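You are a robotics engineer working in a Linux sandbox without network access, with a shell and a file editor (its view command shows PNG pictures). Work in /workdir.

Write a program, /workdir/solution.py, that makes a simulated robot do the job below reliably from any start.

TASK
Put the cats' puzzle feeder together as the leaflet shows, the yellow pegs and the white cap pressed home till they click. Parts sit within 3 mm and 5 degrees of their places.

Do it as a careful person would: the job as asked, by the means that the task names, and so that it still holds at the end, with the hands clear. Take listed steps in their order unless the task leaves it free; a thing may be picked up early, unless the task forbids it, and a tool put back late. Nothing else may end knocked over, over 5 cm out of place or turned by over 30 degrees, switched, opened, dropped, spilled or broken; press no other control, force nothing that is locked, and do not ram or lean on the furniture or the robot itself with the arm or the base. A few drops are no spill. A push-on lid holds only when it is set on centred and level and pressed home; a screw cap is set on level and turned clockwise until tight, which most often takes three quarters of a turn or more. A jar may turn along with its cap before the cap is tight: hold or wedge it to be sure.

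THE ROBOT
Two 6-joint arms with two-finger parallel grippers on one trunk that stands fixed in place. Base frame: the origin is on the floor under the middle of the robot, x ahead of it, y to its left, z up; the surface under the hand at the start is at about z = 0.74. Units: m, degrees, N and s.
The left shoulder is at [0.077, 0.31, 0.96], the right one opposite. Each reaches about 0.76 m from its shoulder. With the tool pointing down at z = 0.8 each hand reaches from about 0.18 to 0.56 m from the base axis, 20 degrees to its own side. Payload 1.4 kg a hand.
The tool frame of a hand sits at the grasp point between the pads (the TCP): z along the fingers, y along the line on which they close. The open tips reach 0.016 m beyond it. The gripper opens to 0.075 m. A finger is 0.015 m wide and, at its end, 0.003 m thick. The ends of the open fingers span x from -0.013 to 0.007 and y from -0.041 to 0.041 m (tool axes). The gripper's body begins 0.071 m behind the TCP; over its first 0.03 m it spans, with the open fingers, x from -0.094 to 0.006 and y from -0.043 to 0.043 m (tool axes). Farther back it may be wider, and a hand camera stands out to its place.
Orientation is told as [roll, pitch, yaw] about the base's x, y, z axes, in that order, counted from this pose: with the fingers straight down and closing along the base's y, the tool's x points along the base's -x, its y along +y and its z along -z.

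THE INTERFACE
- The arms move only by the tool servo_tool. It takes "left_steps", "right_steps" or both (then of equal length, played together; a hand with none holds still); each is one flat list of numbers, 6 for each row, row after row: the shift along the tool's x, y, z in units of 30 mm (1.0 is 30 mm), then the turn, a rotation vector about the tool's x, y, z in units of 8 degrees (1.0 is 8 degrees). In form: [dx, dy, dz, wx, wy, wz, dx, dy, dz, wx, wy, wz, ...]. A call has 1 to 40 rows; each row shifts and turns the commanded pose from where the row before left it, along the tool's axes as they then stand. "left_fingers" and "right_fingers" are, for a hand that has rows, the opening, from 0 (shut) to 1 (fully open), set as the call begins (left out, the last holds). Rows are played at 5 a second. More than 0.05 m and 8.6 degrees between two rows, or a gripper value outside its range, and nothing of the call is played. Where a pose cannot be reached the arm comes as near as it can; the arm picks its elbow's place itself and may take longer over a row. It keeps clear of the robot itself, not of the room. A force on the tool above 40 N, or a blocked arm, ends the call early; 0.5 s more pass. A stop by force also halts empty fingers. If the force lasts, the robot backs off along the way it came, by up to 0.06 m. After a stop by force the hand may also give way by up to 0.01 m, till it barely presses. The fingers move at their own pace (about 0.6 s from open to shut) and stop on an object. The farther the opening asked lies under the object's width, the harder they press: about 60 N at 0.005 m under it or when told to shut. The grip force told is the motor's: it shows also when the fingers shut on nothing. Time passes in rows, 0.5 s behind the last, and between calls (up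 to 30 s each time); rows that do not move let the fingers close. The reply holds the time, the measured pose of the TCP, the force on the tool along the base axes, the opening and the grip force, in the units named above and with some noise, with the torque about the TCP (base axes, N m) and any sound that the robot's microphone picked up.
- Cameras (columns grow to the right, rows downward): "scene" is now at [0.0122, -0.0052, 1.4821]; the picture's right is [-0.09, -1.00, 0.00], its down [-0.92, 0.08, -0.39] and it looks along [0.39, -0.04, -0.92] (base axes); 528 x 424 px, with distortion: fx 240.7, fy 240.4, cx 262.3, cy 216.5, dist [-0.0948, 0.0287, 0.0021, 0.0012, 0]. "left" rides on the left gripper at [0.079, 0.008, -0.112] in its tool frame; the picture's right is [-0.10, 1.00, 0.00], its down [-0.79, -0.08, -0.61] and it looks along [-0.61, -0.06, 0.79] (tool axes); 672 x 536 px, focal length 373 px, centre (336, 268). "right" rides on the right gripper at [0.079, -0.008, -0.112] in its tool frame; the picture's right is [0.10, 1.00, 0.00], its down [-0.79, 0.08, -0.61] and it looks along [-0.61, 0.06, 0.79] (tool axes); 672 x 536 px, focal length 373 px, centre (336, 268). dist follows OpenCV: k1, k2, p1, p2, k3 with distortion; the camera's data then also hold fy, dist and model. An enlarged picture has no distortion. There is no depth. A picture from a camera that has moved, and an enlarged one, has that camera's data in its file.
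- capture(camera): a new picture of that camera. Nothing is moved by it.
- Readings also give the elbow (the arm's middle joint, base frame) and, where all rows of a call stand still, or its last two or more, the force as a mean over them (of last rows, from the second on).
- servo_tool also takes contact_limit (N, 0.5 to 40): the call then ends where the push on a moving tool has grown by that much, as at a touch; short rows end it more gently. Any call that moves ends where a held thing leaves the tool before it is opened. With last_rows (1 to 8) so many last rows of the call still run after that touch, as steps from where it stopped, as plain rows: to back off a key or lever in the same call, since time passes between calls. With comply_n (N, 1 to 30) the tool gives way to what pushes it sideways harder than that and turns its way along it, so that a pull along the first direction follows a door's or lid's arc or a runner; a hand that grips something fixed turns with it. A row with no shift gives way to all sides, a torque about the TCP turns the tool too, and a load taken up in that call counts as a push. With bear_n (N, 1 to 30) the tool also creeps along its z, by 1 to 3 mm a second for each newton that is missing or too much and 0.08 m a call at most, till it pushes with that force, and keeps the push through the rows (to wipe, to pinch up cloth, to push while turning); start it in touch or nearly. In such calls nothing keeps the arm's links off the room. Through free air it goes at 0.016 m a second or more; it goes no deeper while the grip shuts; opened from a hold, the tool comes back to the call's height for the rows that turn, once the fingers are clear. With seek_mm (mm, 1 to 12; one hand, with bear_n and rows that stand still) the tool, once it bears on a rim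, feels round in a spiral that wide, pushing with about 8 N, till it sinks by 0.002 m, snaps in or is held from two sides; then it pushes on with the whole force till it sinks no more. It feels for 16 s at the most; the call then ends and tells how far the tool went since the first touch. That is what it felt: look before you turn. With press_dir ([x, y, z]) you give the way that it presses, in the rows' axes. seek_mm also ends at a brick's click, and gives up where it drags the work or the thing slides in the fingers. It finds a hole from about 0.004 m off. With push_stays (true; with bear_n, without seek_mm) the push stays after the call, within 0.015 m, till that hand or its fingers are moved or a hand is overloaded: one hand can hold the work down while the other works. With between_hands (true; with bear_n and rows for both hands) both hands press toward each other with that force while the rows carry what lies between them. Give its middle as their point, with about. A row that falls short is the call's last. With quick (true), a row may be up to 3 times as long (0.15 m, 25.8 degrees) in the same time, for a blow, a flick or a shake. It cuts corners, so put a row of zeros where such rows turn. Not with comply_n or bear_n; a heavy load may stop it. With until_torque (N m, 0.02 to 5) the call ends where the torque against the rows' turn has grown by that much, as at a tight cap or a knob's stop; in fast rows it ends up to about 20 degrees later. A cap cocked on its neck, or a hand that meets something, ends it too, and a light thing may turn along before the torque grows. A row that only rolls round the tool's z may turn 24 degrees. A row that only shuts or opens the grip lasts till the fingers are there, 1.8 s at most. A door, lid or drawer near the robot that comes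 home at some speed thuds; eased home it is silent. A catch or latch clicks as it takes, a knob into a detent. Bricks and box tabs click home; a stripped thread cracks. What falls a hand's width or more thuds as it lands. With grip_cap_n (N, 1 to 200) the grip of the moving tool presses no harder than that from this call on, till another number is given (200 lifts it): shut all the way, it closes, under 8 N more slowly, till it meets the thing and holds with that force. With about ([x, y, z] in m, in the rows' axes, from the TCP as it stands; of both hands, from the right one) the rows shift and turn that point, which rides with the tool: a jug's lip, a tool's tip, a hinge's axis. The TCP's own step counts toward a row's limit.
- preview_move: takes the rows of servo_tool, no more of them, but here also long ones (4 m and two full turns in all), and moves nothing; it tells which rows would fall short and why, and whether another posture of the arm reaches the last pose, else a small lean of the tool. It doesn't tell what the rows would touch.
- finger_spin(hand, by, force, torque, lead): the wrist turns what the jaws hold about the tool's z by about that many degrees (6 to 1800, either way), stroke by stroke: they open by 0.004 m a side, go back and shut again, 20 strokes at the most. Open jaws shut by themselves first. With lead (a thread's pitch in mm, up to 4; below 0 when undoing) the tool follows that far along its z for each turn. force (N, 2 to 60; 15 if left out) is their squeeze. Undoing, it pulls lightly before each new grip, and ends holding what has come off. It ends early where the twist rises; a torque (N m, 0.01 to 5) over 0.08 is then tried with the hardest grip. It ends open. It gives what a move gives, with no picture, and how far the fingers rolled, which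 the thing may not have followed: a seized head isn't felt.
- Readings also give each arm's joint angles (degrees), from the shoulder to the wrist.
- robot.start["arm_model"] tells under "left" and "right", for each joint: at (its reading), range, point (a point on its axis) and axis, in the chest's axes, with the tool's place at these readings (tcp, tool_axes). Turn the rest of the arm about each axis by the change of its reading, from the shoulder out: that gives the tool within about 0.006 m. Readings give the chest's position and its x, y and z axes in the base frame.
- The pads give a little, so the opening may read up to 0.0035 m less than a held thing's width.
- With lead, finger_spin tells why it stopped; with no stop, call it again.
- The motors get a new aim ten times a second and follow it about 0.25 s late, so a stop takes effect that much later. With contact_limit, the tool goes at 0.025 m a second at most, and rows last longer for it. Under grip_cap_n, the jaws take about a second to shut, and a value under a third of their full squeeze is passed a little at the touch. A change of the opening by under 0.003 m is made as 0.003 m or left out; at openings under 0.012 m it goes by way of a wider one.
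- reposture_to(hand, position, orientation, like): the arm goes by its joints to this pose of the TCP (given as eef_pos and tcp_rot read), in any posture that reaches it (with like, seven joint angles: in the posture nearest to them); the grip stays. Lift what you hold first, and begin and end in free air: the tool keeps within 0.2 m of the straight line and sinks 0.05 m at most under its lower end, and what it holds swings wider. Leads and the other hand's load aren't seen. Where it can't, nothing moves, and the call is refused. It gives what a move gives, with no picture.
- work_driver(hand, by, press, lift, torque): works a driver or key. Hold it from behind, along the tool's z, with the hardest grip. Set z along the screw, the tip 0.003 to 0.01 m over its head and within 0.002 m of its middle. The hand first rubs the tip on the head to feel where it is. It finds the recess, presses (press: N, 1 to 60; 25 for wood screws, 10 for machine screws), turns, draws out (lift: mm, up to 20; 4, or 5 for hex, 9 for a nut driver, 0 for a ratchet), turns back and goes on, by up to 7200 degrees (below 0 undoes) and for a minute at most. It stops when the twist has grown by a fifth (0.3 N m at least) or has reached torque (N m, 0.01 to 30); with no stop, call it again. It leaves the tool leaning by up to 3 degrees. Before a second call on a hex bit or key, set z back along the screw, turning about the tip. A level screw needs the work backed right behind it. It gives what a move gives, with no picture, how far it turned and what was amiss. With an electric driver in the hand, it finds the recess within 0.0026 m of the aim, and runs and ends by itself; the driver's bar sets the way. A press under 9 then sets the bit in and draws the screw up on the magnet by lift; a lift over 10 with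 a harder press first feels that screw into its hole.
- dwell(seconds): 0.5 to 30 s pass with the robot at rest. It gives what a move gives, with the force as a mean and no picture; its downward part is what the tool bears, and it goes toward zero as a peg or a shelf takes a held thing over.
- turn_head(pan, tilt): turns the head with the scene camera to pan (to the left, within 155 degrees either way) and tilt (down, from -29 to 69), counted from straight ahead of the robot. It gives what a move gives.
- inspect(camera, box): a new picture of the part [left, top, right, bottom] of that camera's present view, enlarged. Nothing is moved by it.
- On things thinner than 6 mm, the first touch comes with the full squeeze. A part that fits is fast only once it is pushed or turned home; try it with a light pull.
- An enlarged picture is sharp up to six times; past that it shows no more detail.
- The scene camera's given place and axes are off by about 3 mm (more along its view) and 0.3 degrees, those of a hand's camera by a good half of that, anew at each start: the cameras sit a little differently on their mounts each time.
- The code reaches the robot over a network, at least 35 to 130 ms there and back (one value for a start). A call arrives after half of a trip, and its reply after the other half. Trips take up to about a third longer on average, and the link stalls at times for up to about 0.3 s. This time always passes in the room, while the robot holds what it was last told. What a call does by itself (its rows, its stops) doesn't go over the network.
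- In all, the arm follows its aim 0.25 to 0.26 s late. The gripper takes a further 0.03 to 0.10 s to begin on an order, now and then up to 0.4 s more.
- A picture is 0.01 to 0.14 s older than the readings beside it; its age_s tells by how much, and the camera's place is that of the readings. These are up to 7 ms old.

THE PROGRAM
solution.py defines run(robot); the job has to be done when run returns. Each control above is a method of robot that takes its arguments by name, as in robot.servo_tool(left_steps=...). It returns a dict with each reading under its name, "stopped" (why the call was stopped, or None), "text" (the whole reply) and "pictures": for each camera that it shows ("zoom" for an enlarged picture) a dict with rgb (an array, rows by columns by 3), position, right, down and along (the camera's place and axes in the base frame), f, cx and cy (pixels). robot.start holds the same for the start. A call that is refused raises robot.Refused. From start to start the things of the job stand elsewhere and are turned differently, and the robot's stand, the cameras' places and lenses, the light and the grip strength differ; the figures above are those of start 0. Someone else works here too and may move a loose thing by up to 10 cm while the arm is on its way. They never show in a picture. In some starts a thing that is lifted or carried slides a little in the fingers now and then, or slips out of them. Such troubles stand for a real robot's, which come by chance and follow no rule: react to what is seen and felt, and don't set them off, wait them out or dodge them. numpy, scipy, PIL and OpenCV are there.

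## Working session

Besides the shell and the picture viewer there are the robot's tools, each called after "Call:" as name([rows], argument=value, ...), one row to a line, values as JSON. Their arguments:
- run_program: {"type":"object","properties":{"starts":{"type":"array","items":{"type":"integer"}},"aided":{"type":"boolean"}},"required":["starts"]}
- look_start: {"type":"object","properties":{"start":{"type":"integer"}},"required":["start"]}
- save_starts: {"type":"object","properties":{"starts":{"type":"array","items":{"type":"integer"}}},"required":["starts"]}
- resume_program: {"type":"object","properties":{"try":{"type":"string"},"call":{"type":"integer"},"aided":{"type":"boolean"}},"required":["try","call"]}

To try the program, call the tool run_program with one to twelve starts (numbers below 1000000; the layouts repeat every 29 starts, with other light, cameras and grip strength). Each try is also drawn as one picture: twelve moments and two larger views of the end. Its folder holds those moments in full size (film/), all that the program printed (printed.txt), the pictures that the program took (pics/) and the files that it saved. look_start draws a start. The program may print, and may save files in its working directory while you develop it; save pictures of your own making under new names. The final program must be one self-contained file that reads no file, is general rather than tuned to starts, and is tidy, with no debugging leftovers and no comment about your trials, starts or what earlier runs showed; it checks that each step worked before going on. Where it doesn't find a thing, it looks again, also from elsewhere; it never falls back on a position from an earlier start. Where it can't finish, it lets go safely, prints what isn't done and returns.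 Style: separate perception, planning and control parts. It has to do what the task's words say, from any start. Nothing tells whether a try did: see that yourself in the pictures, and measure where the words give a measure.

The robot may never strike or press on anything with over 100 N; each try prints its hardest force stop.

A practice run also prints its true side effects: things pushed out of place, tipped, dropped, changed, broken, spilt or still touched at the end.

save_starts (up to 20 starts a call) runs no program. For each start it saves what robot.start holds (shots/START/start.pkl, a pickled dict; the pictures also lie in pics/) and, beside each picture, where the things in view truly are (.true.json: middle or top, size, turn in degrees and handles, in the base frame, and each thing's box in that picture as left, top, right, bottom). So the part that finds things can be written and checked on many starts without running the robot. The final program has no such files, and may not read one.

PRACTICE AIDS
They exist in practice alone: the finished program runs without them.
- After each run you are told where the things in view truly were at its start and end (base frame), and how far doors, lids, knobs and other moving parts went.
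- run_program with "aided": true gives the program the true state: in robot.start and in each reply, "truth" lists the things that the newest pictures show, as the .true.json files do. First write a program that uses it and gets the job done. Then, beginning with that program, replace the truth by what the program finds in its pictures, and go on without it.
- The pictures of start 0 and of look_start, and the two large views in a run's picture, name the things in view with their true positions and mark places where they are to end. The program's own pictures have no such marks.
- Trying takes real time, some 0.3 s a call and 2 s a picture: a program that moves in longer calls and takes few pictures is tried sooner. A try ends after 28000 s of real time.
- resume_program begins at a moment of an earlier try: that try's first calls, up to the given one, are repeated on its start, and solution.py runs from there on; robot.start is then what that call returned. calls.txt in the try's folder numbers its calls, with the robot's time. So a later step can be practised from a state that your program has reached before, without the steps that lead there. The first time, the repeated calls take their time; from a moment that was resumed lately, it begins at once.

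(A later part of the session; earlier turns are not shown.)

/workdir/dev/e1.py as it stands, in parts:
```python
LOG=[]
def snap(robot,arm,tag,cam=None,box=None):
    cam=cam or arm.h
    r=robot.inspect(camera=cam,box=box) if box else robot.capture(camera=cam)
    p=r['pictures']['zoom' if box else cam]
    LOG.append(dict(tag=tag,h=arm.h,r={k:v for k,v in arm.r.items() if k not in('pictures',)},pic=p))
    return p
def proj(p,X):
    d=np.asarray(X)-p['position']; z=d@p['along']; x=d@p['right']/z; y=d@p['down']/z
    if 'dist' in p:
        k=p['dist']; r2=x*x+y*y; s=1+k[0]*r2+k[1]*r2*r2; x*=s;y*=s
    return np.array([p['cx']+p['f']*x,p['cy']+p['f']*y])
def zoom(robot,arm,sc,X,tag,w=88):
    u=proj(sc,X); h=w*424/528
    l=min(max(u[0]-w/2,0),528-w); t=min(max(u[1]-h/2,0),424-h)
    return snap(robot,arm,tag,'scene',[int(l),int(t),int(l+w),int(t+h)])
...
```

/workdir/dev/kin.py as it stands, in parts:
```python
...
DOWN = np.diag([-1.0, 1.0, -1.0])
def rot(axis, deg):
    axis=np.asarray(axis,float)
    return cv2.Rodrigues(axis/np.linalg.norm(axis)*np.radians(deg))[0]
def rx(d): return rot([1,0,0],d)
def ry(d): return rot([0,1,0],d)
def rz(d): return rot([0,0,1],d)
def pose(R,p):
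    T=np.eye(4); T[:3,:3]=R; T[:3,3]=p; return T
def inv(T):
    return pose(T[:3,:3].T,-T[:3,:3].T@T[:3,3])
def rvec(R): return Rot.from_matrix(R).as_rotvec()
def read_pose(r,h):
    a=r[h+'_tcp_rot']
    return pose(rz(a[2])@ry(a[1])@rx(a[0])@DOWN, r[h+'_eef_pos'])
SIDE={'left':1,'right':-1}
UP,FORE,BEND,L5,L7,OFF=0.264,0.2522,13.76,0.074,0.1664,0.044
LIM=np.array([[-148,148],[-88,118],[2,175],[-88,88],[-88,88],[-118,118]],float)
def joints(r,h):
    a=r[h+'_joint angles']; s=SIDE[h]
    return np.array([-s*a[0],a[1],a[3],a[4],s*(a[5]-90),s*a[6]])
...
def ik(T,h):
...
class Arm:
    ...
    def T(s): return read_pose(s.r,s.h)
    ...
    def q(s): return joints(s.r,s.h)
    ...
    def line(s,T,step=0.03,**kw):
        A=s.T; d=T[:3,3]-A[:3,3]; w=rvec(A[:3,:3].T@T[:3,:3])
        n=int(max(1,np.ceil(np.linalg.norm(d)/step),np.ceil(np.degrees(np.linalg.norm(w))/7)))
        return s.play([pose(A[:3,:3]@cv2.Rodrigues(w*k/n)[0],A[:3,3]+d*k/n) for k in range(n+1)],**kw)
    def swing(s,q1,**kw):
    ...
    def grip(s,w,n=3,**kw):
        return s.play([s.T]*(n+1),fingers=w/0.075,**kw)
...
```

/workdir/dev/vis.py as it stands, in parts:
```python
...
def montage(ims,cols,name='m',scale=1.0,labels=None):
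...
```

View /workdir/v/m.png

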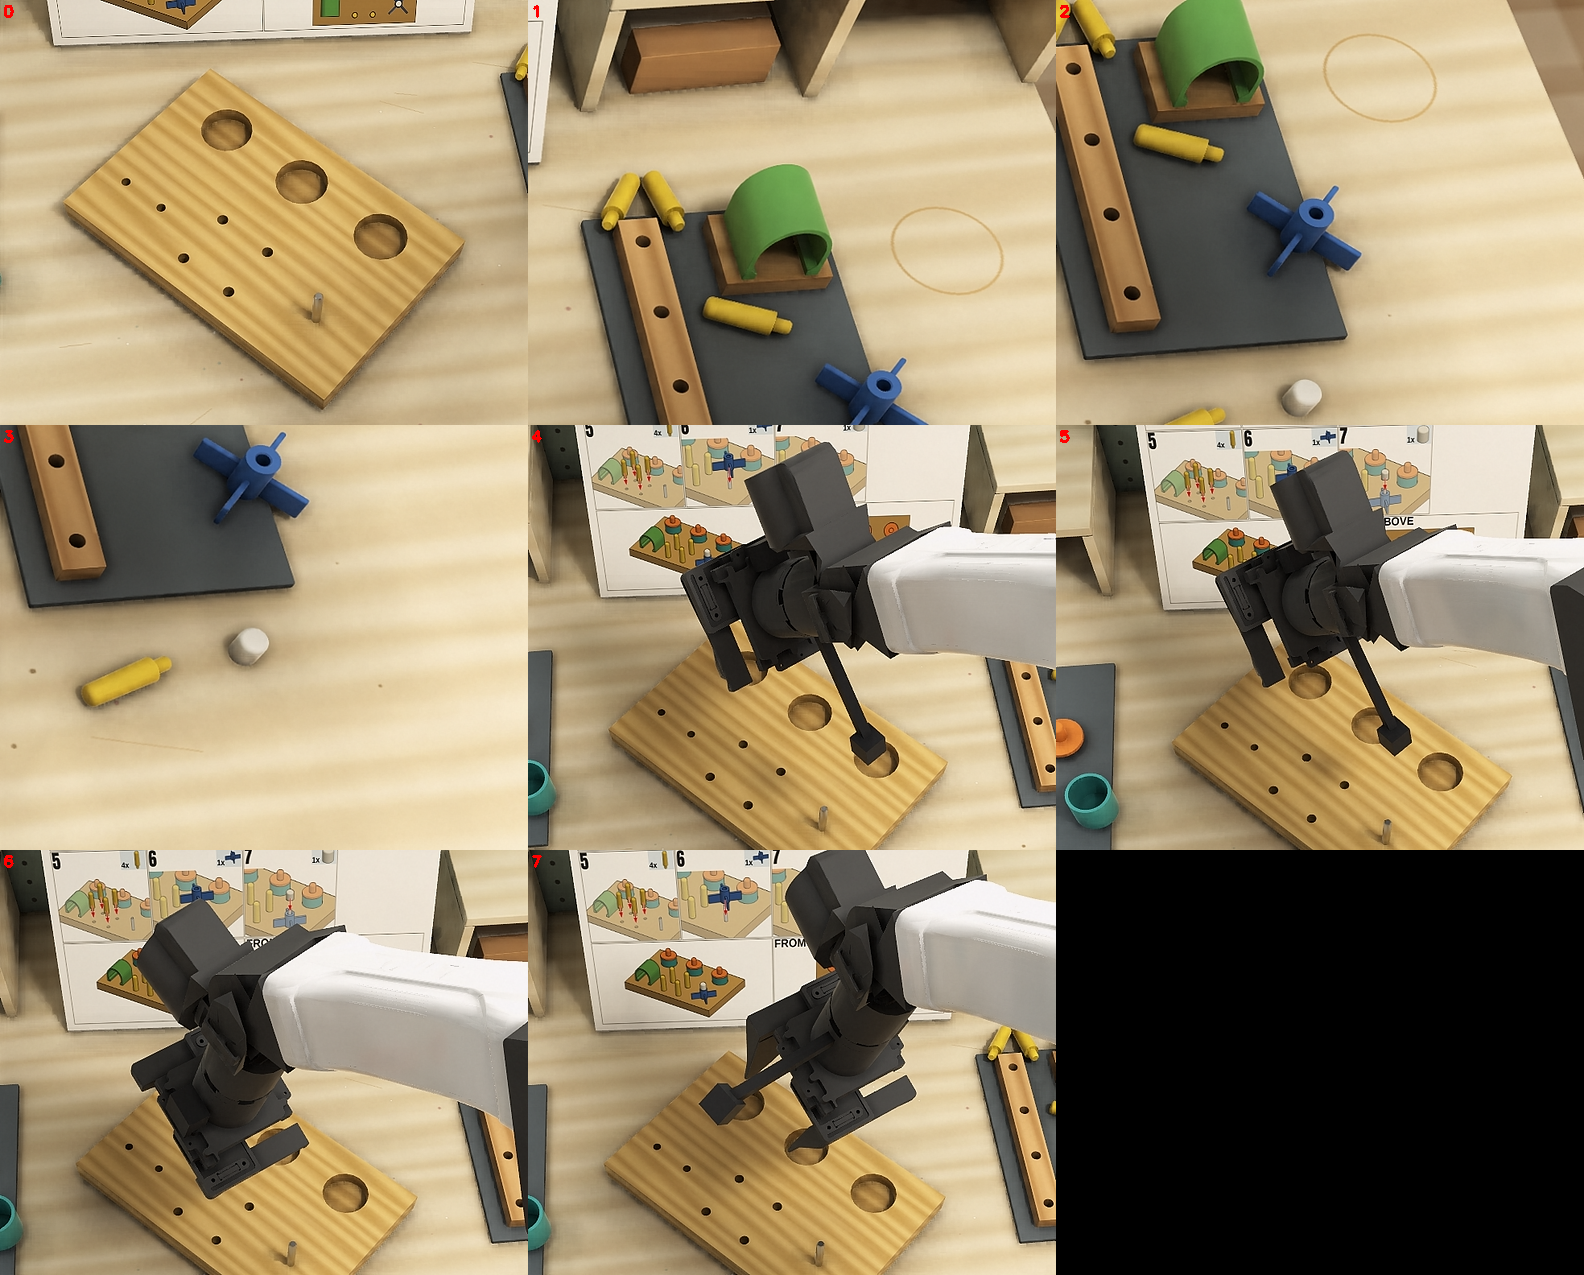

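View /workdir/v/m2.png

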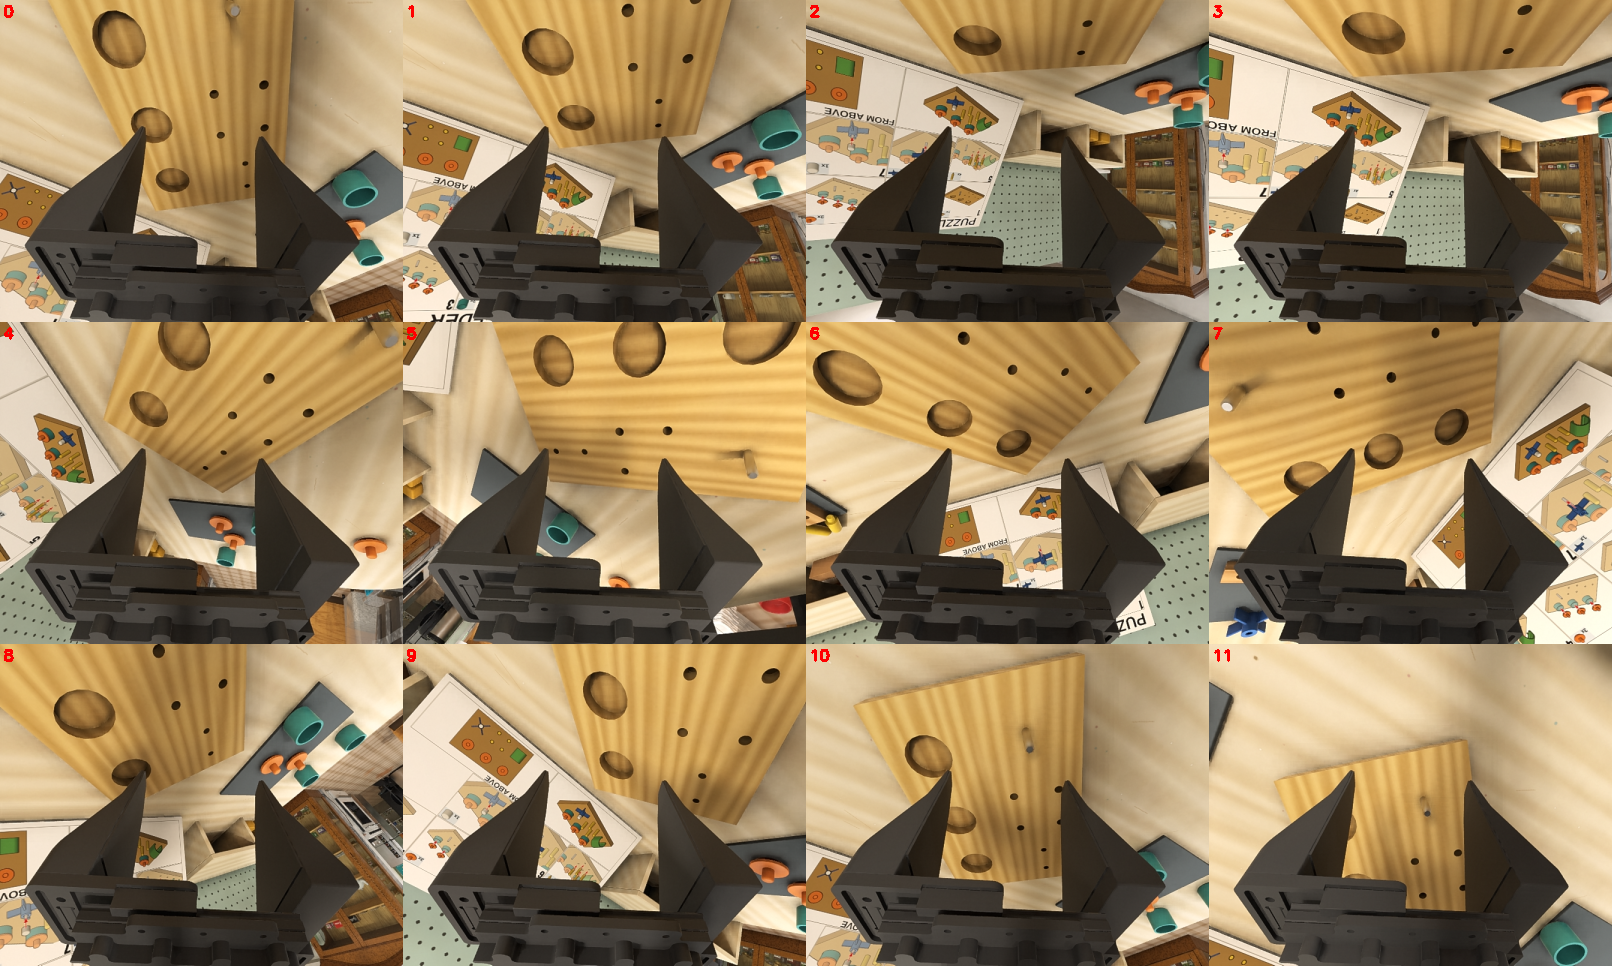

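```bash
cd /workdir/dev && cat > g1.py <<'EOF'
from kin import *; from vis import *
def campose(p): return pose(np.stack([p['right'],p['down'],p['along']],1),p['position'])
def rect(p,T,z,half=(0.17,0.12),res=0.0004):
    xs=np.arange(-half[0],half[0],res); ys=np.arange(half[1],-half[1],-res)
    X,Y=np.meshgrid(xs,ys); P=np.stack([X,Y,np.full_like(X,z)],-1)@T[:3,:3].T+T[:3,3]
    C=inv(campose(p)); Q=P@C[:3,:3].T+C[:3,3]
    u=(p['cx']+p['f']*Q[...,0]/Q[...,2]).astype('f4'); v=(p['cy']+p['f']*Q[...,1]/Q[...,2]).astype('f4')
    return cv2.remap(p['rgb'],u,v,cv2.INTER_CUBIC)
if __name__=='__main__':
  ims=[]
  for s in (0,7):
    L,tr=pickle.load(open(f'../runs/004_start{s}/log.pkl','rb'))
    B=tr[0]; T=pose(rz(B['yaw']),[*B['centre'][:2],0.74])
    im=rect(L[0]['pic'],T,0.022)
    g=im.astype(float).sum(2); m=(g<0.45*np.median(g)).astype('u1')
    n,lab,st,cen=cv2.connectedComponentsWithStats(m)
    for k in range(1,n):
        if 100<st[k,4]<900: print(s,np.round([-170+cen[k,0]*0.4,120-cen[k,1]*0.4,2*np.sqrt(st[k,4]/np.pi)*0.4],1))
    for x in range(-150,151,50): im[::4,int((x+170)/0.4)]=(0,0,255)
    for y in range(-100,101,50): im[int((120-y)/0.4),::4]=(0,0,255)
    ims.append(im)
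  montage(ims,2)
EOF
python3 g1.py
```

```text
0 [-104.7   34.5    4.6]
0 [-31.9 -23.5   9.2]
0 [ 20.3 -23.8   9.3]
0 [-126.1  -49.1    7.8]
0 [-82.8 -49.4   7.9]
0 [-32.2 -75.6   9.4]
0 [ 20.  -75.9   9.3]
0 [ -90.8 -110.5   12.3]
0 [ -41.5 -110.7    8.6]
0 [  -9.  -110.8    4.6]
0 [  15.7 -111.    10. ]
0 [  69.2 -111.4   13.5]
0 [ 166.5 -117.     7.2]
7 [-167.5  112.8   10.7]
7 [-68.1 110.9   9.9]
7 [-100.9  110.7    7.3]
7 [-119.1  110.1    5.6]
7 [-27.2 -19.8   9.4]
7 [ 24.9 -19.8   9.5]
7 [-120.9  -45.8    8. ]
7 [-77.9 -45.8   8. ]
7 [-27.2 -71.8   9.5]
7 [ 24.8 -71.7   9.4]
```

View /workdir/v/m.png

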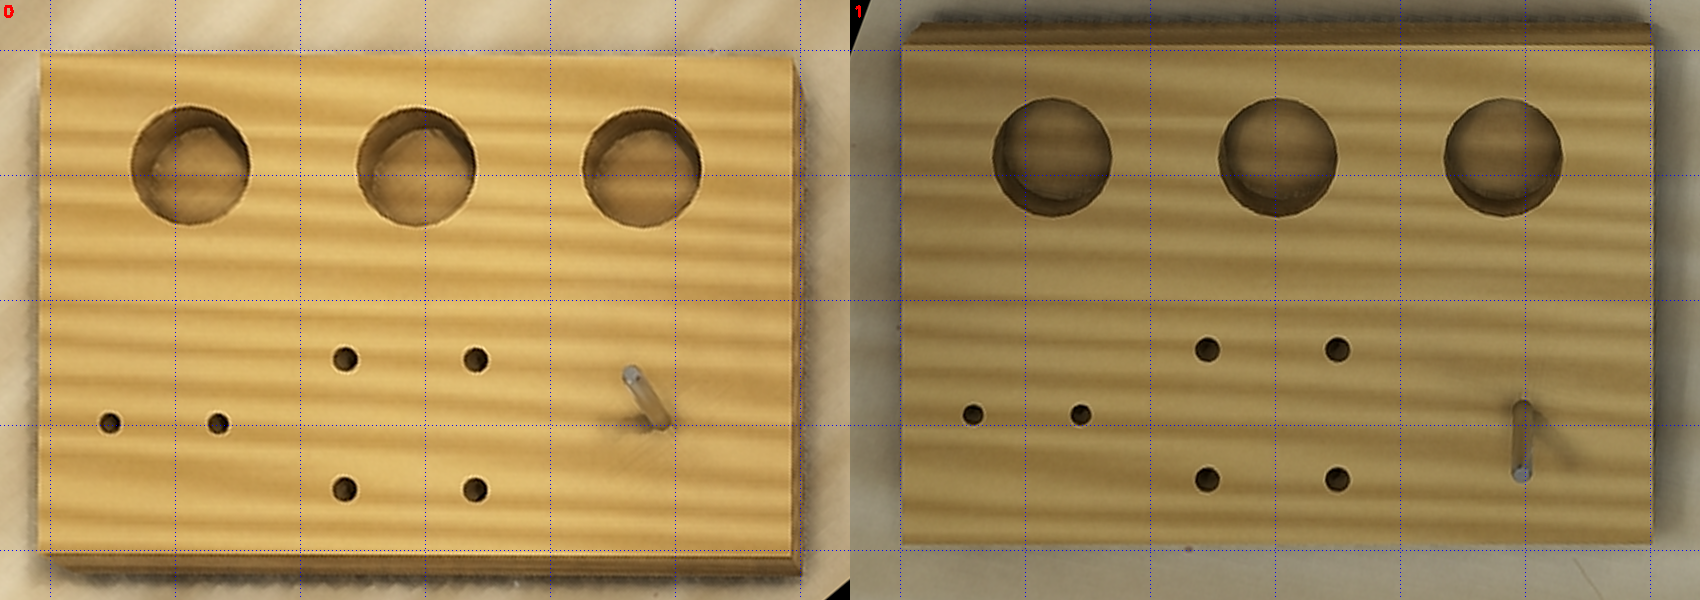

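```bash
cd /workdir/dev && cat > g2.py <<'EOF'
from kin import *; from vis import *; from g1 import campose
from scipy.ndimage import map_coordinates
ZB=0.022
HOLES=[(-.028,-.022,.005),(.024,-.022,.005),(-.028,-.074,.005),(.024,-.074,.005),(-.1215,-.048,.0042),(-.0785,-.048,.0042)]
WELLS=[(-.09,.055,.0237),(0,.055,.0237),(.09,.055,.0237)]
def model():
    P=[];Nn=[];K=[]
    for i,(x,y,r) in enumerate(HOLES+WELLS):
        n=16 if r<.01 else 36
        a=np.arange(n)*2*np.pi/n; d=np.c_[np.cos(a),np.sin(a),0*a]
        P.append([x,y,ZB]+r*d); Nn.append(np.c_[-d[:,1],d[:,0],0*a]); K+=[i]*n
    c=np.array([[-.15,-.1],[-.15,.1],[.15,.1],[.15,-.1],[-.15,-.1]])
    for i,(a,b) in enumerate(zip(c[:-1],c[1:])):
        n=int(np.linalg.norm(b-a)/.008); t=(np.arange(n)+.5)/n
        P.append(np.c_[a+t[:,None]*(b-a),np.full(n,ZB)]); Nn.append(np.tile(np.r_[-(b-a)/np.linalg.norm(b-a),0],(n,1))); K+=[9+i]*n
    return np.vstack(P),np.vstack(Nn),np.array(K)
P0,T0,K0=model()
def prj(p,M,P):
    Q=P@M[:3,:3].T+M[:3,3]
    return np.c_[p['cx']+p['f']*Q[:,0]/Q[:,2],p['cy']+p['f']*Q[:,1]/Q[:,2]],Q
def twist(x): return pose(cv2.Rodrigues(np.asarray(x[3:],float))[0],x[:3])
def chans(p):
    f=cv2.GaussianBlur(p['rgb'].astype('f4'),(0,0),0.8)+4
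    return np.log(f.sum(2)), np.log(f[...,0]/f[...,2])
def fit(p,M,mask=None,wide=True):
    Lm,S=chans(p); H,W=Lm.shape
    if mask is None: mask=np.ones((H,W),bool)
    def geom(M):
        u,Q=prj(p,M,P0); u2,_=prj(p,M,P0+T0*1e-4); t=u2-u; t/=np.linalg.norm(t,axis=1)[:,None]
        return u,Q,np.c_[-t[:,1],t[:,0]]
    if wide:
        Ls=cv2.GaussianBlur(Lm,(0,0),2); Ss=cv2.GaussianBlur(S,(0,0),2)
        G=[[np.pad(g*mask,400) for g in np.gradient(a)] for a in (Ls,Ss)]
        best=(-1e9,None); sh=np.arange(-60,61,2)
        for roll in range(-8,9,2):
          for sc in (-.008,0,.008):
            M2=twist([0,0,sc,0,0,np.radians(roll)])@M
            u,Q,n=geom(M2); ok=(Q[:,2]>.03)&(u[:,0]>-60)&(u[:,0]<W+60)&(u[:,1]>-60)&(u[:,1]<H+60)
            acc=0
            for (x,y),nn,k in zip(u[ok].astype(int)+400,n[ok],K0[ok]):
                gy,gx=G[int(k>=9)]
                acc=acc+np.clip((gx[y-60:y+61:2,x-60:x+61:2]*nn[0]+gy[y-60:y+61:2,x-60:x+61:2]*nn[1])*(-1 if k>=9 else 1),-.05,.05)
            j=np.unravel_index(np.argmax(acc),acc.shape)
            if acc[j]>best[0]: best=(acc[j],twist([0,0,0,-sh[j[0]]/p['f'],sh[j[1]]/p['f'],0])@M2)
        M=best[1]
    for rng in (10,8,6,4,3,2,2):
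        u,Q,n=geom(M); s=np.arange(-rng,rng+.01,.25)
        xy=u[:,None]+s[None,:,None]*n[:,None]
        a=map_coordinates(Lm,[xy[...,1],xy[...,0]],order=1); b=map_coordinates(S,[xy[...,1],xy[...,0]],order=1)
        ok=map_coordinates(mask.astype('f4'),[xy[...,1],xy[...,0]],order=0).min(1)>0; ok&=Q[:,2]>.03
        facing=(np.cross(T0,[0,0,1])@M[:3,:3].T*Q).sum(1)<0
        prof=np.where((K0>=9)[:,None],np.where(facing[:,None],-a,-b),a)
        g=np.gradient(prof,axis=1)*4; g=cv2.GaussianBlur(g,(5,1),1.2)
        j=g.argmax(1); d=s[j]; gm=g.max(1); ok&=(gm>.02)&(j>0)&(j<len(s)-1)
        x,y,z=Q.T; f=p['f']
        Jq=f*np.c_[n[:,0]/z,n[:,1]/z,-(n[:,0]*x+n[:,1]*y)/z**2]
        J=np.c_[Jq,np.cross(Q,Jq)]
        dx=np.zeros(6)
        for it in range(4):
            r=d-J@dx; w=ok/(1+(r/(rng/4))**2)
            Hh=J.T@(w[:,None]*J)+np.diag([1e3]*3+[1e2]*3); dx=np.linalg.solve(Hh,J.T@(w*d))
        M=twist(dx)@M
    return M,dict(u=u,ok=ok,r=r,cov=np.linalg.inv(Hh)*.5,J=J)
def gripmask(L,h):
    m=np.median([l['pic']['rgb'].max(2) for l in L if l['tag']=='view' and l['h']==h],0)
    mx=np.percentile([l['pic']['rgb'].max(2) for l in L if l['tag']=='view' and l['h']==h],90,0)
    g=(mx<0.45*np.median(mx[:200])).astype('u1'); g[:190]=0
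    return cv2.dilate(cv2.morphologyEx(g,cv2.MORPH_CLOSE,np.ones((15,15))),np.ones((9,9)))==0
if __name__=='__main__':
  out={}
  for s in (0,7):
    L,tr=pickle.load(open(f'../runs/004_start{s}/log.pkl','rb'))
    B=tr[0]; TB=pose(rz(B['yaw']),[*B['centre'][:2],0.74])
    M,i=fit(L[0]['pic'],inv(campose(L[0]['pic']))@TB); D=inv(TB)@campose(L[0]['pic'])@M
    print('scene',np.round(D[:3,3]*1000,1),np.round(np.degrees(rvec(D[:3,:3])),2),[round(float(np.median(i['r'][(K0==k)&i['ok']])),2) for k in range(13)])
    ims=[]
    for l in L:
        if l['tag']!='view': continue
        p=l['pic']; C=campose(p); M,i=fit(p,inv(C)@TB,gripmask(L,l['h']))
        Ct=TB@inv(M); T=read_pose(l['r'],l['h']); Tt=Ct@inv(C)@T
        inl=(i['ok']&(abs(i['r'])<1)).sum()
        print(s,l['h'][0],np.round(joints(l['r'],l['h'])).astype(int),np.round((Tt[:3,3]-T[:3,3])*1000,1),np.round(np.degrees(rvec(Tt[:3,:3]@T[:3,:3].T)),1),inl,i['ok'].sum(),np.round(np.degrees(np.sqrt(np.diag(i['cov'])[3:].max())),2))
        out.setdefault((s,l['h']),[]).append((joints(l['r'],l['h']),T,Tt,inl,i['ok'].sum()))
        im=p['rgb'].copy()
        for u,o in zip(i['u'],i['ok']): cv2.circle(im,tuple(int(v) for v in np.clip(u,-9,999)),2,(0,255,0) if o else (255,0,0),-1)
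        ims.append(im)
    montage(ims,7,f'm{s}',0.35)
  pickle.dump(out,open('err.pkl','wb'))
EOF
python3 g2.py
```

```text
scene [-3.3 -2.8  1.8] [-0.31  0.31 -0.13] [-0.62, -0.62, -0.51, -0.52, -0.5, -0.5, -0.0, -0.0, -0.25, 0.51, 0.0, 0.0, -0.0]
0 r [30 62 32 86  0  0] [-0.7 -0.  -6. ] [ 1.6 -0.9 -1.8] 221 257 0.11
0 r [30 45 64 51  0  0] [-1.7  0.1 -3.9] [ 2.1 -0.1 -1.2] 195 219 0.08
0 r [30 31 96  8  0  0] [-3.  -2.2 -3.1] [ 2.2  0.  -0.2] 112 116 0.17
0 r [30 44 81 10  0  0] [-3.7 -0.6 -2.8] [ 2.  -0.1 -0.2] 105 112 0.13
0 r [34 42 70 48 -1 42] [-1.3 -2.1 -5.3] [ 2.1 -0.1 -1.3] 202 223 0.08
0 r [36 36 83 42 -2 85] [-0.8 -1.8 -4.5] [ 2.1  0.  -1.3] 183 211 0.09
0 r [ 26  42  70  48   1 -42] [-2.   1.7 -2.2] [ 1.7 -0.5 -1.1] 212 235 0.08
0 r [ 24  36  83  42   2 -85] [-1.8  1.1 -1.5] [ 1.8 -0.6 -1. ] 181 204 0.12
0 r [22 47 63 52 27  0] [-1.6 -0.9 -2.1] [ 1.7  0.1 -1.1] 168 195 0.08
0 r [ 39  47  64  51 -26   0] [-1.6 -0.8 -7. ] [ 2.4 -0.4 -1. ] 201 224 0.07
0 r [30 42 74 65  0  0] [-1.1  1.2 -5.5] [ 1.7 -0.7 -1.7] 200 229 0.11
0 r [30 53 60 87  0  0] [-0.   1.9 -8.1] [ 1.  -1.6 -2.6] 79 88 0.29
0 r [30 45 64 52  0  0] [-1.5 -0.1 -4.7] [ 1.9 -0.2 -1.2] 201 218 0.08
0 l [-39  43  76  16   0   0] [  1.8   8.6 -13.1] [2.5 1.4 0.3] 153 153 0.1
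0 l [-39  59  54  22   0   0] [  0.9   7.3 -13.5] [2.5 1.3 0.2] 97 97 0.18
0 l [-36  61  35  64  -1  42] [ 0.2  7.5 -9.9] [ 2.5  1.3 -0.2] 231 249 0.08
0 l [-34  50  58  52  -2  85] [  0.4   6.5 -11.5] [ 2.7  1.3 -0.1] 197 205 0.11
0 l [-42  61  35  64   1 -42] [ 1.8  9.1 -9. ] [2.6 1.1 0.1] 187 197 0.09
0 l [-44  50  59  52   2 -85] [  1.7   9.2 -10.1] [2.7 1.1 0.1] 192 212 0.12
0 l [-39  59  43  78   0   0] [ 1.7  6.6 -5.2] [ 2.5  0.9 -0.3] 187 211 0.1
scene [1.6 4.4 3.6] [ 0.67  0.04 -0.02] [-0.63, -0.52, -0.53, -0.5, -0.48, -0.53, -0.01, -0.25, -0.13, 0.24, 0.01, 0.23, -0.0]
7 r [32 46 63 72  0  0] [-2.  -0.6 -5.6] [ 0.3 -0.4  1.8] 227 262 0.09
7 r [32 34 82 44  0  0] [-3.  -1.7 -5.6] [-0.3 -0.5  1.9] 164 196 0.08
7 r [ 32  23 109   3   0   0] [-6.9 -2.7 -4.5] [-1.3 -1.5  1. ] 63 72 0.31
7 r [32 36 96  3  0  0] [-6.3 -2.9 -5. ] [-1.2 -1.2  1.5] 41 49 0.34
7 r [36 32 86 42 -1 41] [-1.3 -1.9 -5.5] [-0.4 -0.1  1.9] 157 185 0.09
7 r [38 27 97 37 -2 84] [-1.2 -1.5 -5.5] [-0.4 -0.1  1.9] 195 218 0.09
7 r [ 28  32  86  42   1 -41] [-4.7 -0.7 -4.9] [-0.4 -0.9  2. ] 139 171 0.09
7 r [ 26  27  97  36   2 -84] [-4.7 -0.  -4.4] [-0.6 -0.6  1.8] 185 214 0.1
7 r [23 37 81 44 27  1] [-3.  -2.  -4.7] [ 0.2 -1.2  1.6] 123 144 0.12
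7 r [ 42  37  80  45 -26  -1] [-2.2 -2.6 -6.2] [-0.7  0.2  1.7] 140 163 0.09
7 r [32 32 90 58  0  0] [-2.6 -1.  -5.3] [ 0.3 -0.5  1.8] 208 241 0.07
7 r [32 43 79 78  0  0] [-0.8 -0.8 -6.4] [ 1.2 -0.6  1.4] 87 88 0.47
7 r [32 34 82 44  0  0] [-2.4 -2.4 -5.5] [-0.2 -0.4  1.9] 159 193 0.08
7 l [-43  53  49  58   0   0] [ 0.5  3.6 -6.3] [ 1.3 -0.8 -0.6] 148 177 0.09
7 l [-43  37  86  12   0   0] [-0.5  4.3 -8.4] [ 1.4 -1.  -0.5] 95 100 0.16
7 l [-43  50  70  14   0   0] [-0.   5.  -8.4] [ 1.6 -1.2 -0. ] 63 71 0.18
7 l [-39  50  56  54  -1  42] [-1.4  3.5 -7.9] [ 1.5 -0.9 -0.6] 125 142 0.11
7 l [-38  42  72  46  -2  85] [-1.8  3.8 -7.8] [ 1.6 -0.6 -0.2] 146 168 0.11
7 l [-46  49  57  54   1 -42] [ 3.2  4.6 -7.2] [ 0.7 -0.6 -0.1] 141 171 0.12
7 l [-48  42  72  46   2 -85] [ 1.5  0.8 -6.4] [ 1.5 -0.7 -0.7] 176 206 0.11
7 l [-51  56  47  59  26  -1] [ 0.6  3.3 -4.6] [ 1.7 -0.6 -0.4] 141 160 0.11
7 l [-35  56  47  59 -26   1] [ 1.6  4.5 -8.3] [ 1.1 -1.  -0.4] 139 163 0.09
7 l [-43  49  62  70   0   0] [ 1.8  3.3 -7.4] [ 1.  -1.3 -0.4] 157 178 0.1
7 l [-43  53  49  57   0   0] [ 0.4  3.2 -6.5] [ 1.3 -0.9 -0.6] 158 178 0.09
```

```bash
cd /workdir/dev && cat > g3.py <<'EOF'
from kin import *
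out=pickle.load(open('err.pkl','rb'))
def frames(q,h):
    R=rz(q[0]); o=np.array([0.06,0.3*SIDE[h],0.96]); p1=o+R@[0.02,0,0]
    p2=p1+R@ry(q[1])@[0,0,UP]; p3=p2+R@ry(q[1]+q[2]-BEND)@[0,0,FORE]
    R3=R@ry(q[1]+q[2]+q[3]-180); p4=p3+R3@[0,0,-L5]; R4=R3@rx(q[4])
    return [o,p1,p2,p3,p4,p4],[np.array([0,0,1.]),R[:,1],R[:,1],R[:,1],R3[:,0],R4[:,2]]
def design(q,h,T,use):
    P,A=frames(q,h); t=T[:3,3]
    J=np.array([np.r_[np.cross(a,t-p),a] for p,a in zip(P,A)]).T
    cols=[];sg=[]
    if 'q' in use: cols.append(J); sg+=[.04]*6
    if 't' in use:
        B=np.zeros((6,6)); B[:3,:3]=T[:3,:3]; B[3:,3:]=T[:3,:3]; cols.append(B); sg+=[.003]*3+[.02]*3
    if 'b' in use: cols.append(np.eye(6)); sg+=[.004]*3+[.02]*3
    if 'g' in use:
        ms=[(1.4,(P[1]+P[2])/2,1),(1.0,(P[2]+P[3])/2,2),(.45,P[3],3),(.4,P[4],4),(.6,t+T[:3,:3]@[-.04,0,-.11],5)]
        tau=np.array([sum(np.cross(c-P[j],[0,0,-9.8*m])@A[j] for m,c,k in ms if k>=j) for j in range(6)])
        cols.append(J[:,1:5]*tau[1:5]); sg+=[.003,.003,.01,.01]
        if 's' in use: cols.append(J[:,3:6]*np.tanh(tau[3:6]/.05)); sg+=[.01]*3
    return np.hstack(cols),np.array(sg)
for use in ('q','t','b','tb','qt','qtb','qtbg','qtbgs'):
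  print(use)
  for k,D in out.items():
    D=[d for d in D if d[3]>90]
    X=[design(d[0],k[1],d[1],use) for d in D]; sg=X[0][1]
    Y=[np.r_[d[2][:3,3]-d[1][:3,3],rvec(d[2][:3,:3]@d[1][:3,:3].T)] for d in D]
    W=np.diag([1/.0005]*3+[1/.003]*3); E=[]
    for o in list(range(len(D)))+[-1]:
        A=np.vstack([W@X[i][0] for i in range(len(D)) if i!=o]); b=np.concatenate([W@Y[i] for i in range(len(D)) if i!=o])
        x=np.linalg.solve(A.T@A+np.diag(1/sg**2),A.T@b)
        if o>=0: E.append(Y[o]-X[o][0]@x)
    E=np.sqrt(np.mean(np.square(E),0))
    print('  ',k,np.round(E[:3]*1000,1),np.round(np.degrees(E[3:]),2), np.round(np.degrees(x),1) if use in('q',) else '')
EOF
python3 g3.py
```

```text
q
   (0, 'right') [1.4 1.3 0.8] [0.14 0.27 0.14] [-0.4 -1.2  3.2 -3.1  1.2 -1.2]
   (0, 'left') [1.3 1.7 0.8] [0.2  0.27 0.24] [ 0.4  1.8 -1.7  2.2  1.  -0.8]
   (7, 'right') [0.8 0.9 0.8] [0.15 0.28 0.1 ] [ 0.1 -0.6  2.2 -1.9  0.2  1.8]
   (7, 'left') [1.3 1.3 0.8] [0.26 0.29 0.36] [-0.1  0.   1.5 -1.2  1.2 -0.9]
t
   (0, 'right') [1.9 1.6 1.9] [0.75 0.64 0.39] 
   (0, 'left') [5.2 7.4 3.8] [1.99 1.48 0.45] 
   (7, 'right') [2.5 2.  1.2] [0.08 0.17 0.12] 
   (7, 'left') [2.6 2.9 1.6] [0.78 0.58 0.41] 
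b
   (0, 'right') [0.9 1.3 1.8] [0.26 0.34 0.51] 
   (0, 'left') [0.8 1.2 3.1] [0.11 0.2  0.24] 
   (7, 'right') [1.3 0.9 0.6] [0.38 0.41 0.12] 
   (7, 'left') [1.6 1.2 1.2] [0.32 0.24 0.2 ] 
tb
   (0, 'right') [1.  1.  1.8] [0.26 0.21 0.33] 
   (0, 'left') [1.4 1.3 2.6] [0.22 0.18 0.23] 
   (7, 'right') [0.9 0.7 0.8] [0.09 0.2  0.11] 
   (7, 'left') [0.8 1.  0.9] [0.26 0.26 0.21] 
qt
   (0, 'right') [1.  1.  0.8] [0.1  0.23 0.16] 
   (0, 'left') [1.6 1.9 1.2] [0.27 0.31 0.21] 
   (7, 'right') [0.6 0.7 0.7] [0.12 0.2  0.11] 
   (7, 'left') [0.8 1.1 1. ] [0.27 0.24 0.36] 
qtb
   (0, 'right') [0.7 0.9 0.5] [0.11 0.19 0.11] 
   (0, 'left') [1.  1.3 0.6] [0.11 0.15 0.16] 
   (7, 'right') [0.6 0.5 0.3] [0.07 0.18 0.11] 
   (7, 'left') [0.8 1.1 1.1] [0.25 0.26 0.23] 
qtbg
   (0, 'right') [0.7 0.9 0.5] [0.1  0.15 0.11] 
   (0, 'left') [1.  1.3 0.8] [0.11 0.17 0.16] 
   (7, 'right') [0.5 0.4 0.2] [0.06 0.14 0.11] 
   (7, 'left') [0.8 1.2 0.9] [0.28 0.31 0.23] 
qtbgs
   (0, 'right') [0.8 1.  0.5] [0.11 0.15 0.1 ] 
   (0, 'left') [0.7 1.  0.5] [0.1  0.12 0.1 ] 
   (7, 'right') [0.5 0.4 0.2] [0.06 0.14 0.11] 
   (7, 'left') [0.9 1.2 0.9] [0.26 0.28 0.25] 
```

```bash
cd /workdir/dev && cat > e2.py <<'EOF'
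def run(robot):
    A={h:Arm(robot,h) for h in SIDE}
    tr=robot.start['truth']
    r=robot.turn_head(pan=0,tilt=55); sc=robot.capture(camera='scene')['pictures']['scene']
    a=A['right']; home=a.q
    # gripper seen along its y, x axes
    c=sc['position']
    for mode in ('y','x','z'):
        best=None
        for px in (.25,.3,.35,.4):
          for py in (-.1,0,-.2):
            for pz in (1.0,1.1,1.15):
              p=np.array([px,py,pz]); v=c-p; v/=np.linalg.norm(v)
              e=np.cross(v,[0,1,0]); e/=np.linalg.norm(e)
              for ang in range(0,360,15):
                z=rot(v,ang)@e
                for sg in (1,-1):
                  if mode=='y': R=np.stack([np.cross(sg*v,z),sg*v,z],1)
                  elif mode=='x': R=np.stack([v,np.cross(z,v),z],1)
                  else: R=np.stack([z,np.cross(v,z),v],1)
                  q=ik(pose(R,p+R[:,2]*0.05),'right')
                  if q is None: continue
                  m=min((q-LIM[:,0]).min(),(LIM[:,1]-q).min())
                  if best is None or m>best[0]: best=(m,q,p)
        if best is None: continue
        a.swing(best[1]); zoom(robot,a,sc,best[2]-a.T[:3,0]*0.01,'grip'+mode,150)
        if mode!='y':
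            a.grip(0,5); zoom(robot,a,sc,best[2],'grip'+mode,150); snap(robot,a,'closed')
            a.grip(0.016,5); snap(robot,a,'w16'); a.grip(0.075,5)
    a.swing(home)
    seen=set()
    for t in tr:
        if t['name'] in seen or 'board' in t['name']: continue
        seen.add(t['name']); c=np.array(t['centre']); h='left' if c[1]>0 else 'right'; a=A[h]
        head=np.degrees(np.arctan2(c[1]-0.3*SIDE[h],c[0]-0.06))
        for tilt,spin in ((35,0),(20,70),(25,-70)):
            R=rz(head)@ry(-tilt)@rz(spin)@DOWN
            p=c-R@np.array([.055,0,.075])
            q=ik(pose(R,p),h)
            if q is None: continue
            up=ik(pose(R,p+[0,0,.04]),h)
            if up is None: continue
            a.swing(up); a.line(pose(R,p))
            pp=snap(robot,a,'full '+t['name']); u=proj(pp,c); w=130 if 'cap' in t['name'] else 260
            l=int(min(max(u[0]-w/2,0),672-w)); tp=int(min(max(u[1]-w*.4,0),536-w*.8))
            snap(robot,a,t['name'],box=[l,tp,l+w,tp+int(w*.8)])
            a.swing(up)
    pickle.dump((LOG,tr),open('log.pkl','wb'))
EOF
(cat kin.py; sed '/^def run/,$d' e1.py; cat e2.py) > ../solution.py
```

```text
(no output)
```

Call:
run_program(starts=[10], aided=true)

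```text
start 10: the program ran to its end; ended at 96 s after 88 calls; force stops 0; side effects: none; picture: runs/005_start10/film.png
truly, at the start (base frame, m): puzzle board middle [0.481, -0.133, 0.773], turned 161.0 degrees; treat cup middle [0.474, 0.162, 0.764], turned -100.0 degrees; cup lid middle [0.35, 0.215, 0.754], turned -43.0 degrees; treat cup middle [0.58, 0.185, 0.764], turned -90.0 degrees; cup lid middle [0.539, 0.358, 0.754], turned -31.0 degrees; treat cup middle [0.663, 0.185, 0.764], turned -90.0 degrees; cup lid middle [0.574, 0.265, 0.76], turned -7.0 degrees; paw tunnel middle [0.705, -0.561, 0.768], turned -153.0 degrees; paddle spinner middle [0.565, -0.47, 0.76], turned -45.0 degrees; puzzle peg middle [0.416, -0.387, 0.747], turned -154.0 degrees; puzzle peg middle [0.691, -0.41, 0.753], turned 94.0 degrees; puzzle peg middle [0.644, -0.414, 0.765], turned -179.0 degrees; puzzle peg middle [0.722, -0.365, 0.747], turned 6.0 degrees; axle cap middle [0.417, -0.477, 0.749], turned -139.0 degrees; spinner board middle [0.58, -0.435, 0.75], turned -90.0 degrees; cup board middle [0.58, 0.225, 0.743], turned -90.0 degrees
truly, at the end (base frame, m): puzzle board middle [0.481, -0.133, 0.773], turned 161.0 degrees; treat cup middle [0.474, 0.162, 0.764], turned -100.0 degrees; cup lid middle [0.35, 0.215, 0.754], turned -43.0 degrees; treat cup middle [0.58, 0.185, 0.764], turned -90.0 degrees; cup lid middle [0.539, 0.358, 0.754], turned -31.0 degrees; treat cup middle [0.663, 0.185, 0.764], turned -90.0 degrees; cup lid middle [0.574, 0.265, 0.76], turned -7.0 degrees; paw tunnel middle [0.705, -0.561, 0.768], turned -153.0 degrees; paddle spinner middle [0.565, -0.47, 0.76], turned -45.0 degrees; puzzle peg middle [0.416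, -0.387, 0.747], turned -154.0 degrees; puzzle peg middle [0.691, -0.41, 0.753], turned 94.0 degrees; puzzle peg middle [0.644, -0.414, 0.765], turned -179.0 degrees; puzzle peg middle [0.722, -0.365, 0.747], turned 6.0 degrees; axle cap middle [0.417, -0.477, 0.749], turned -139.0 degrees; spinner board middle [0.58, -0.435, 0.75], turned -90.0 degrees; cup board middle [0.58, 0.225, 0.743], turned -90.0 degrees
```

```bash
cd /workdir/dev && python3 - <<'EOF'
from kin import *; from vis import *
L,tr=pickle.load(open('../runs/005_start10/log.pkl','rb'))
montage([l['pic']['rgb'] for l in L if l['tag'][:4] in('grip','clos','w16')][:6],3,'m',0.9)
X=[l for l in L if l['tag'][:4] not in('grip','clos','w16','full')]
montage([l['pic']['rgb'] for l in X],4,'m2',0.6)
print([l['tag'] for l in L])
EOF
```

```text
['gripy', 'gripx', 'gripx', 'closed', 'w16', 'full treat cup', 'treat cup', 'full treat cup', 'treat cup', 'full treat cup', 'treat cup', 'full cup lid', 'cup lid', 'full cup lid', 'cup lid', 'full cup lid', 'cup lid', 'full paddle spinner', 'paddle spinner', 'full paddle spinner', 'paddle spinner', 'full paddle spinner', 'paddle spinner', 'full puzzle peg', 'puzzle peg', 'full puzzle peg', 'puzzle peg', 'full puzzle peg', 'puzzle peg', 'full axle cap', 'axle cap', 'full axle cap', 'axle cap', 'full axle cap', 'axle cap']
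```

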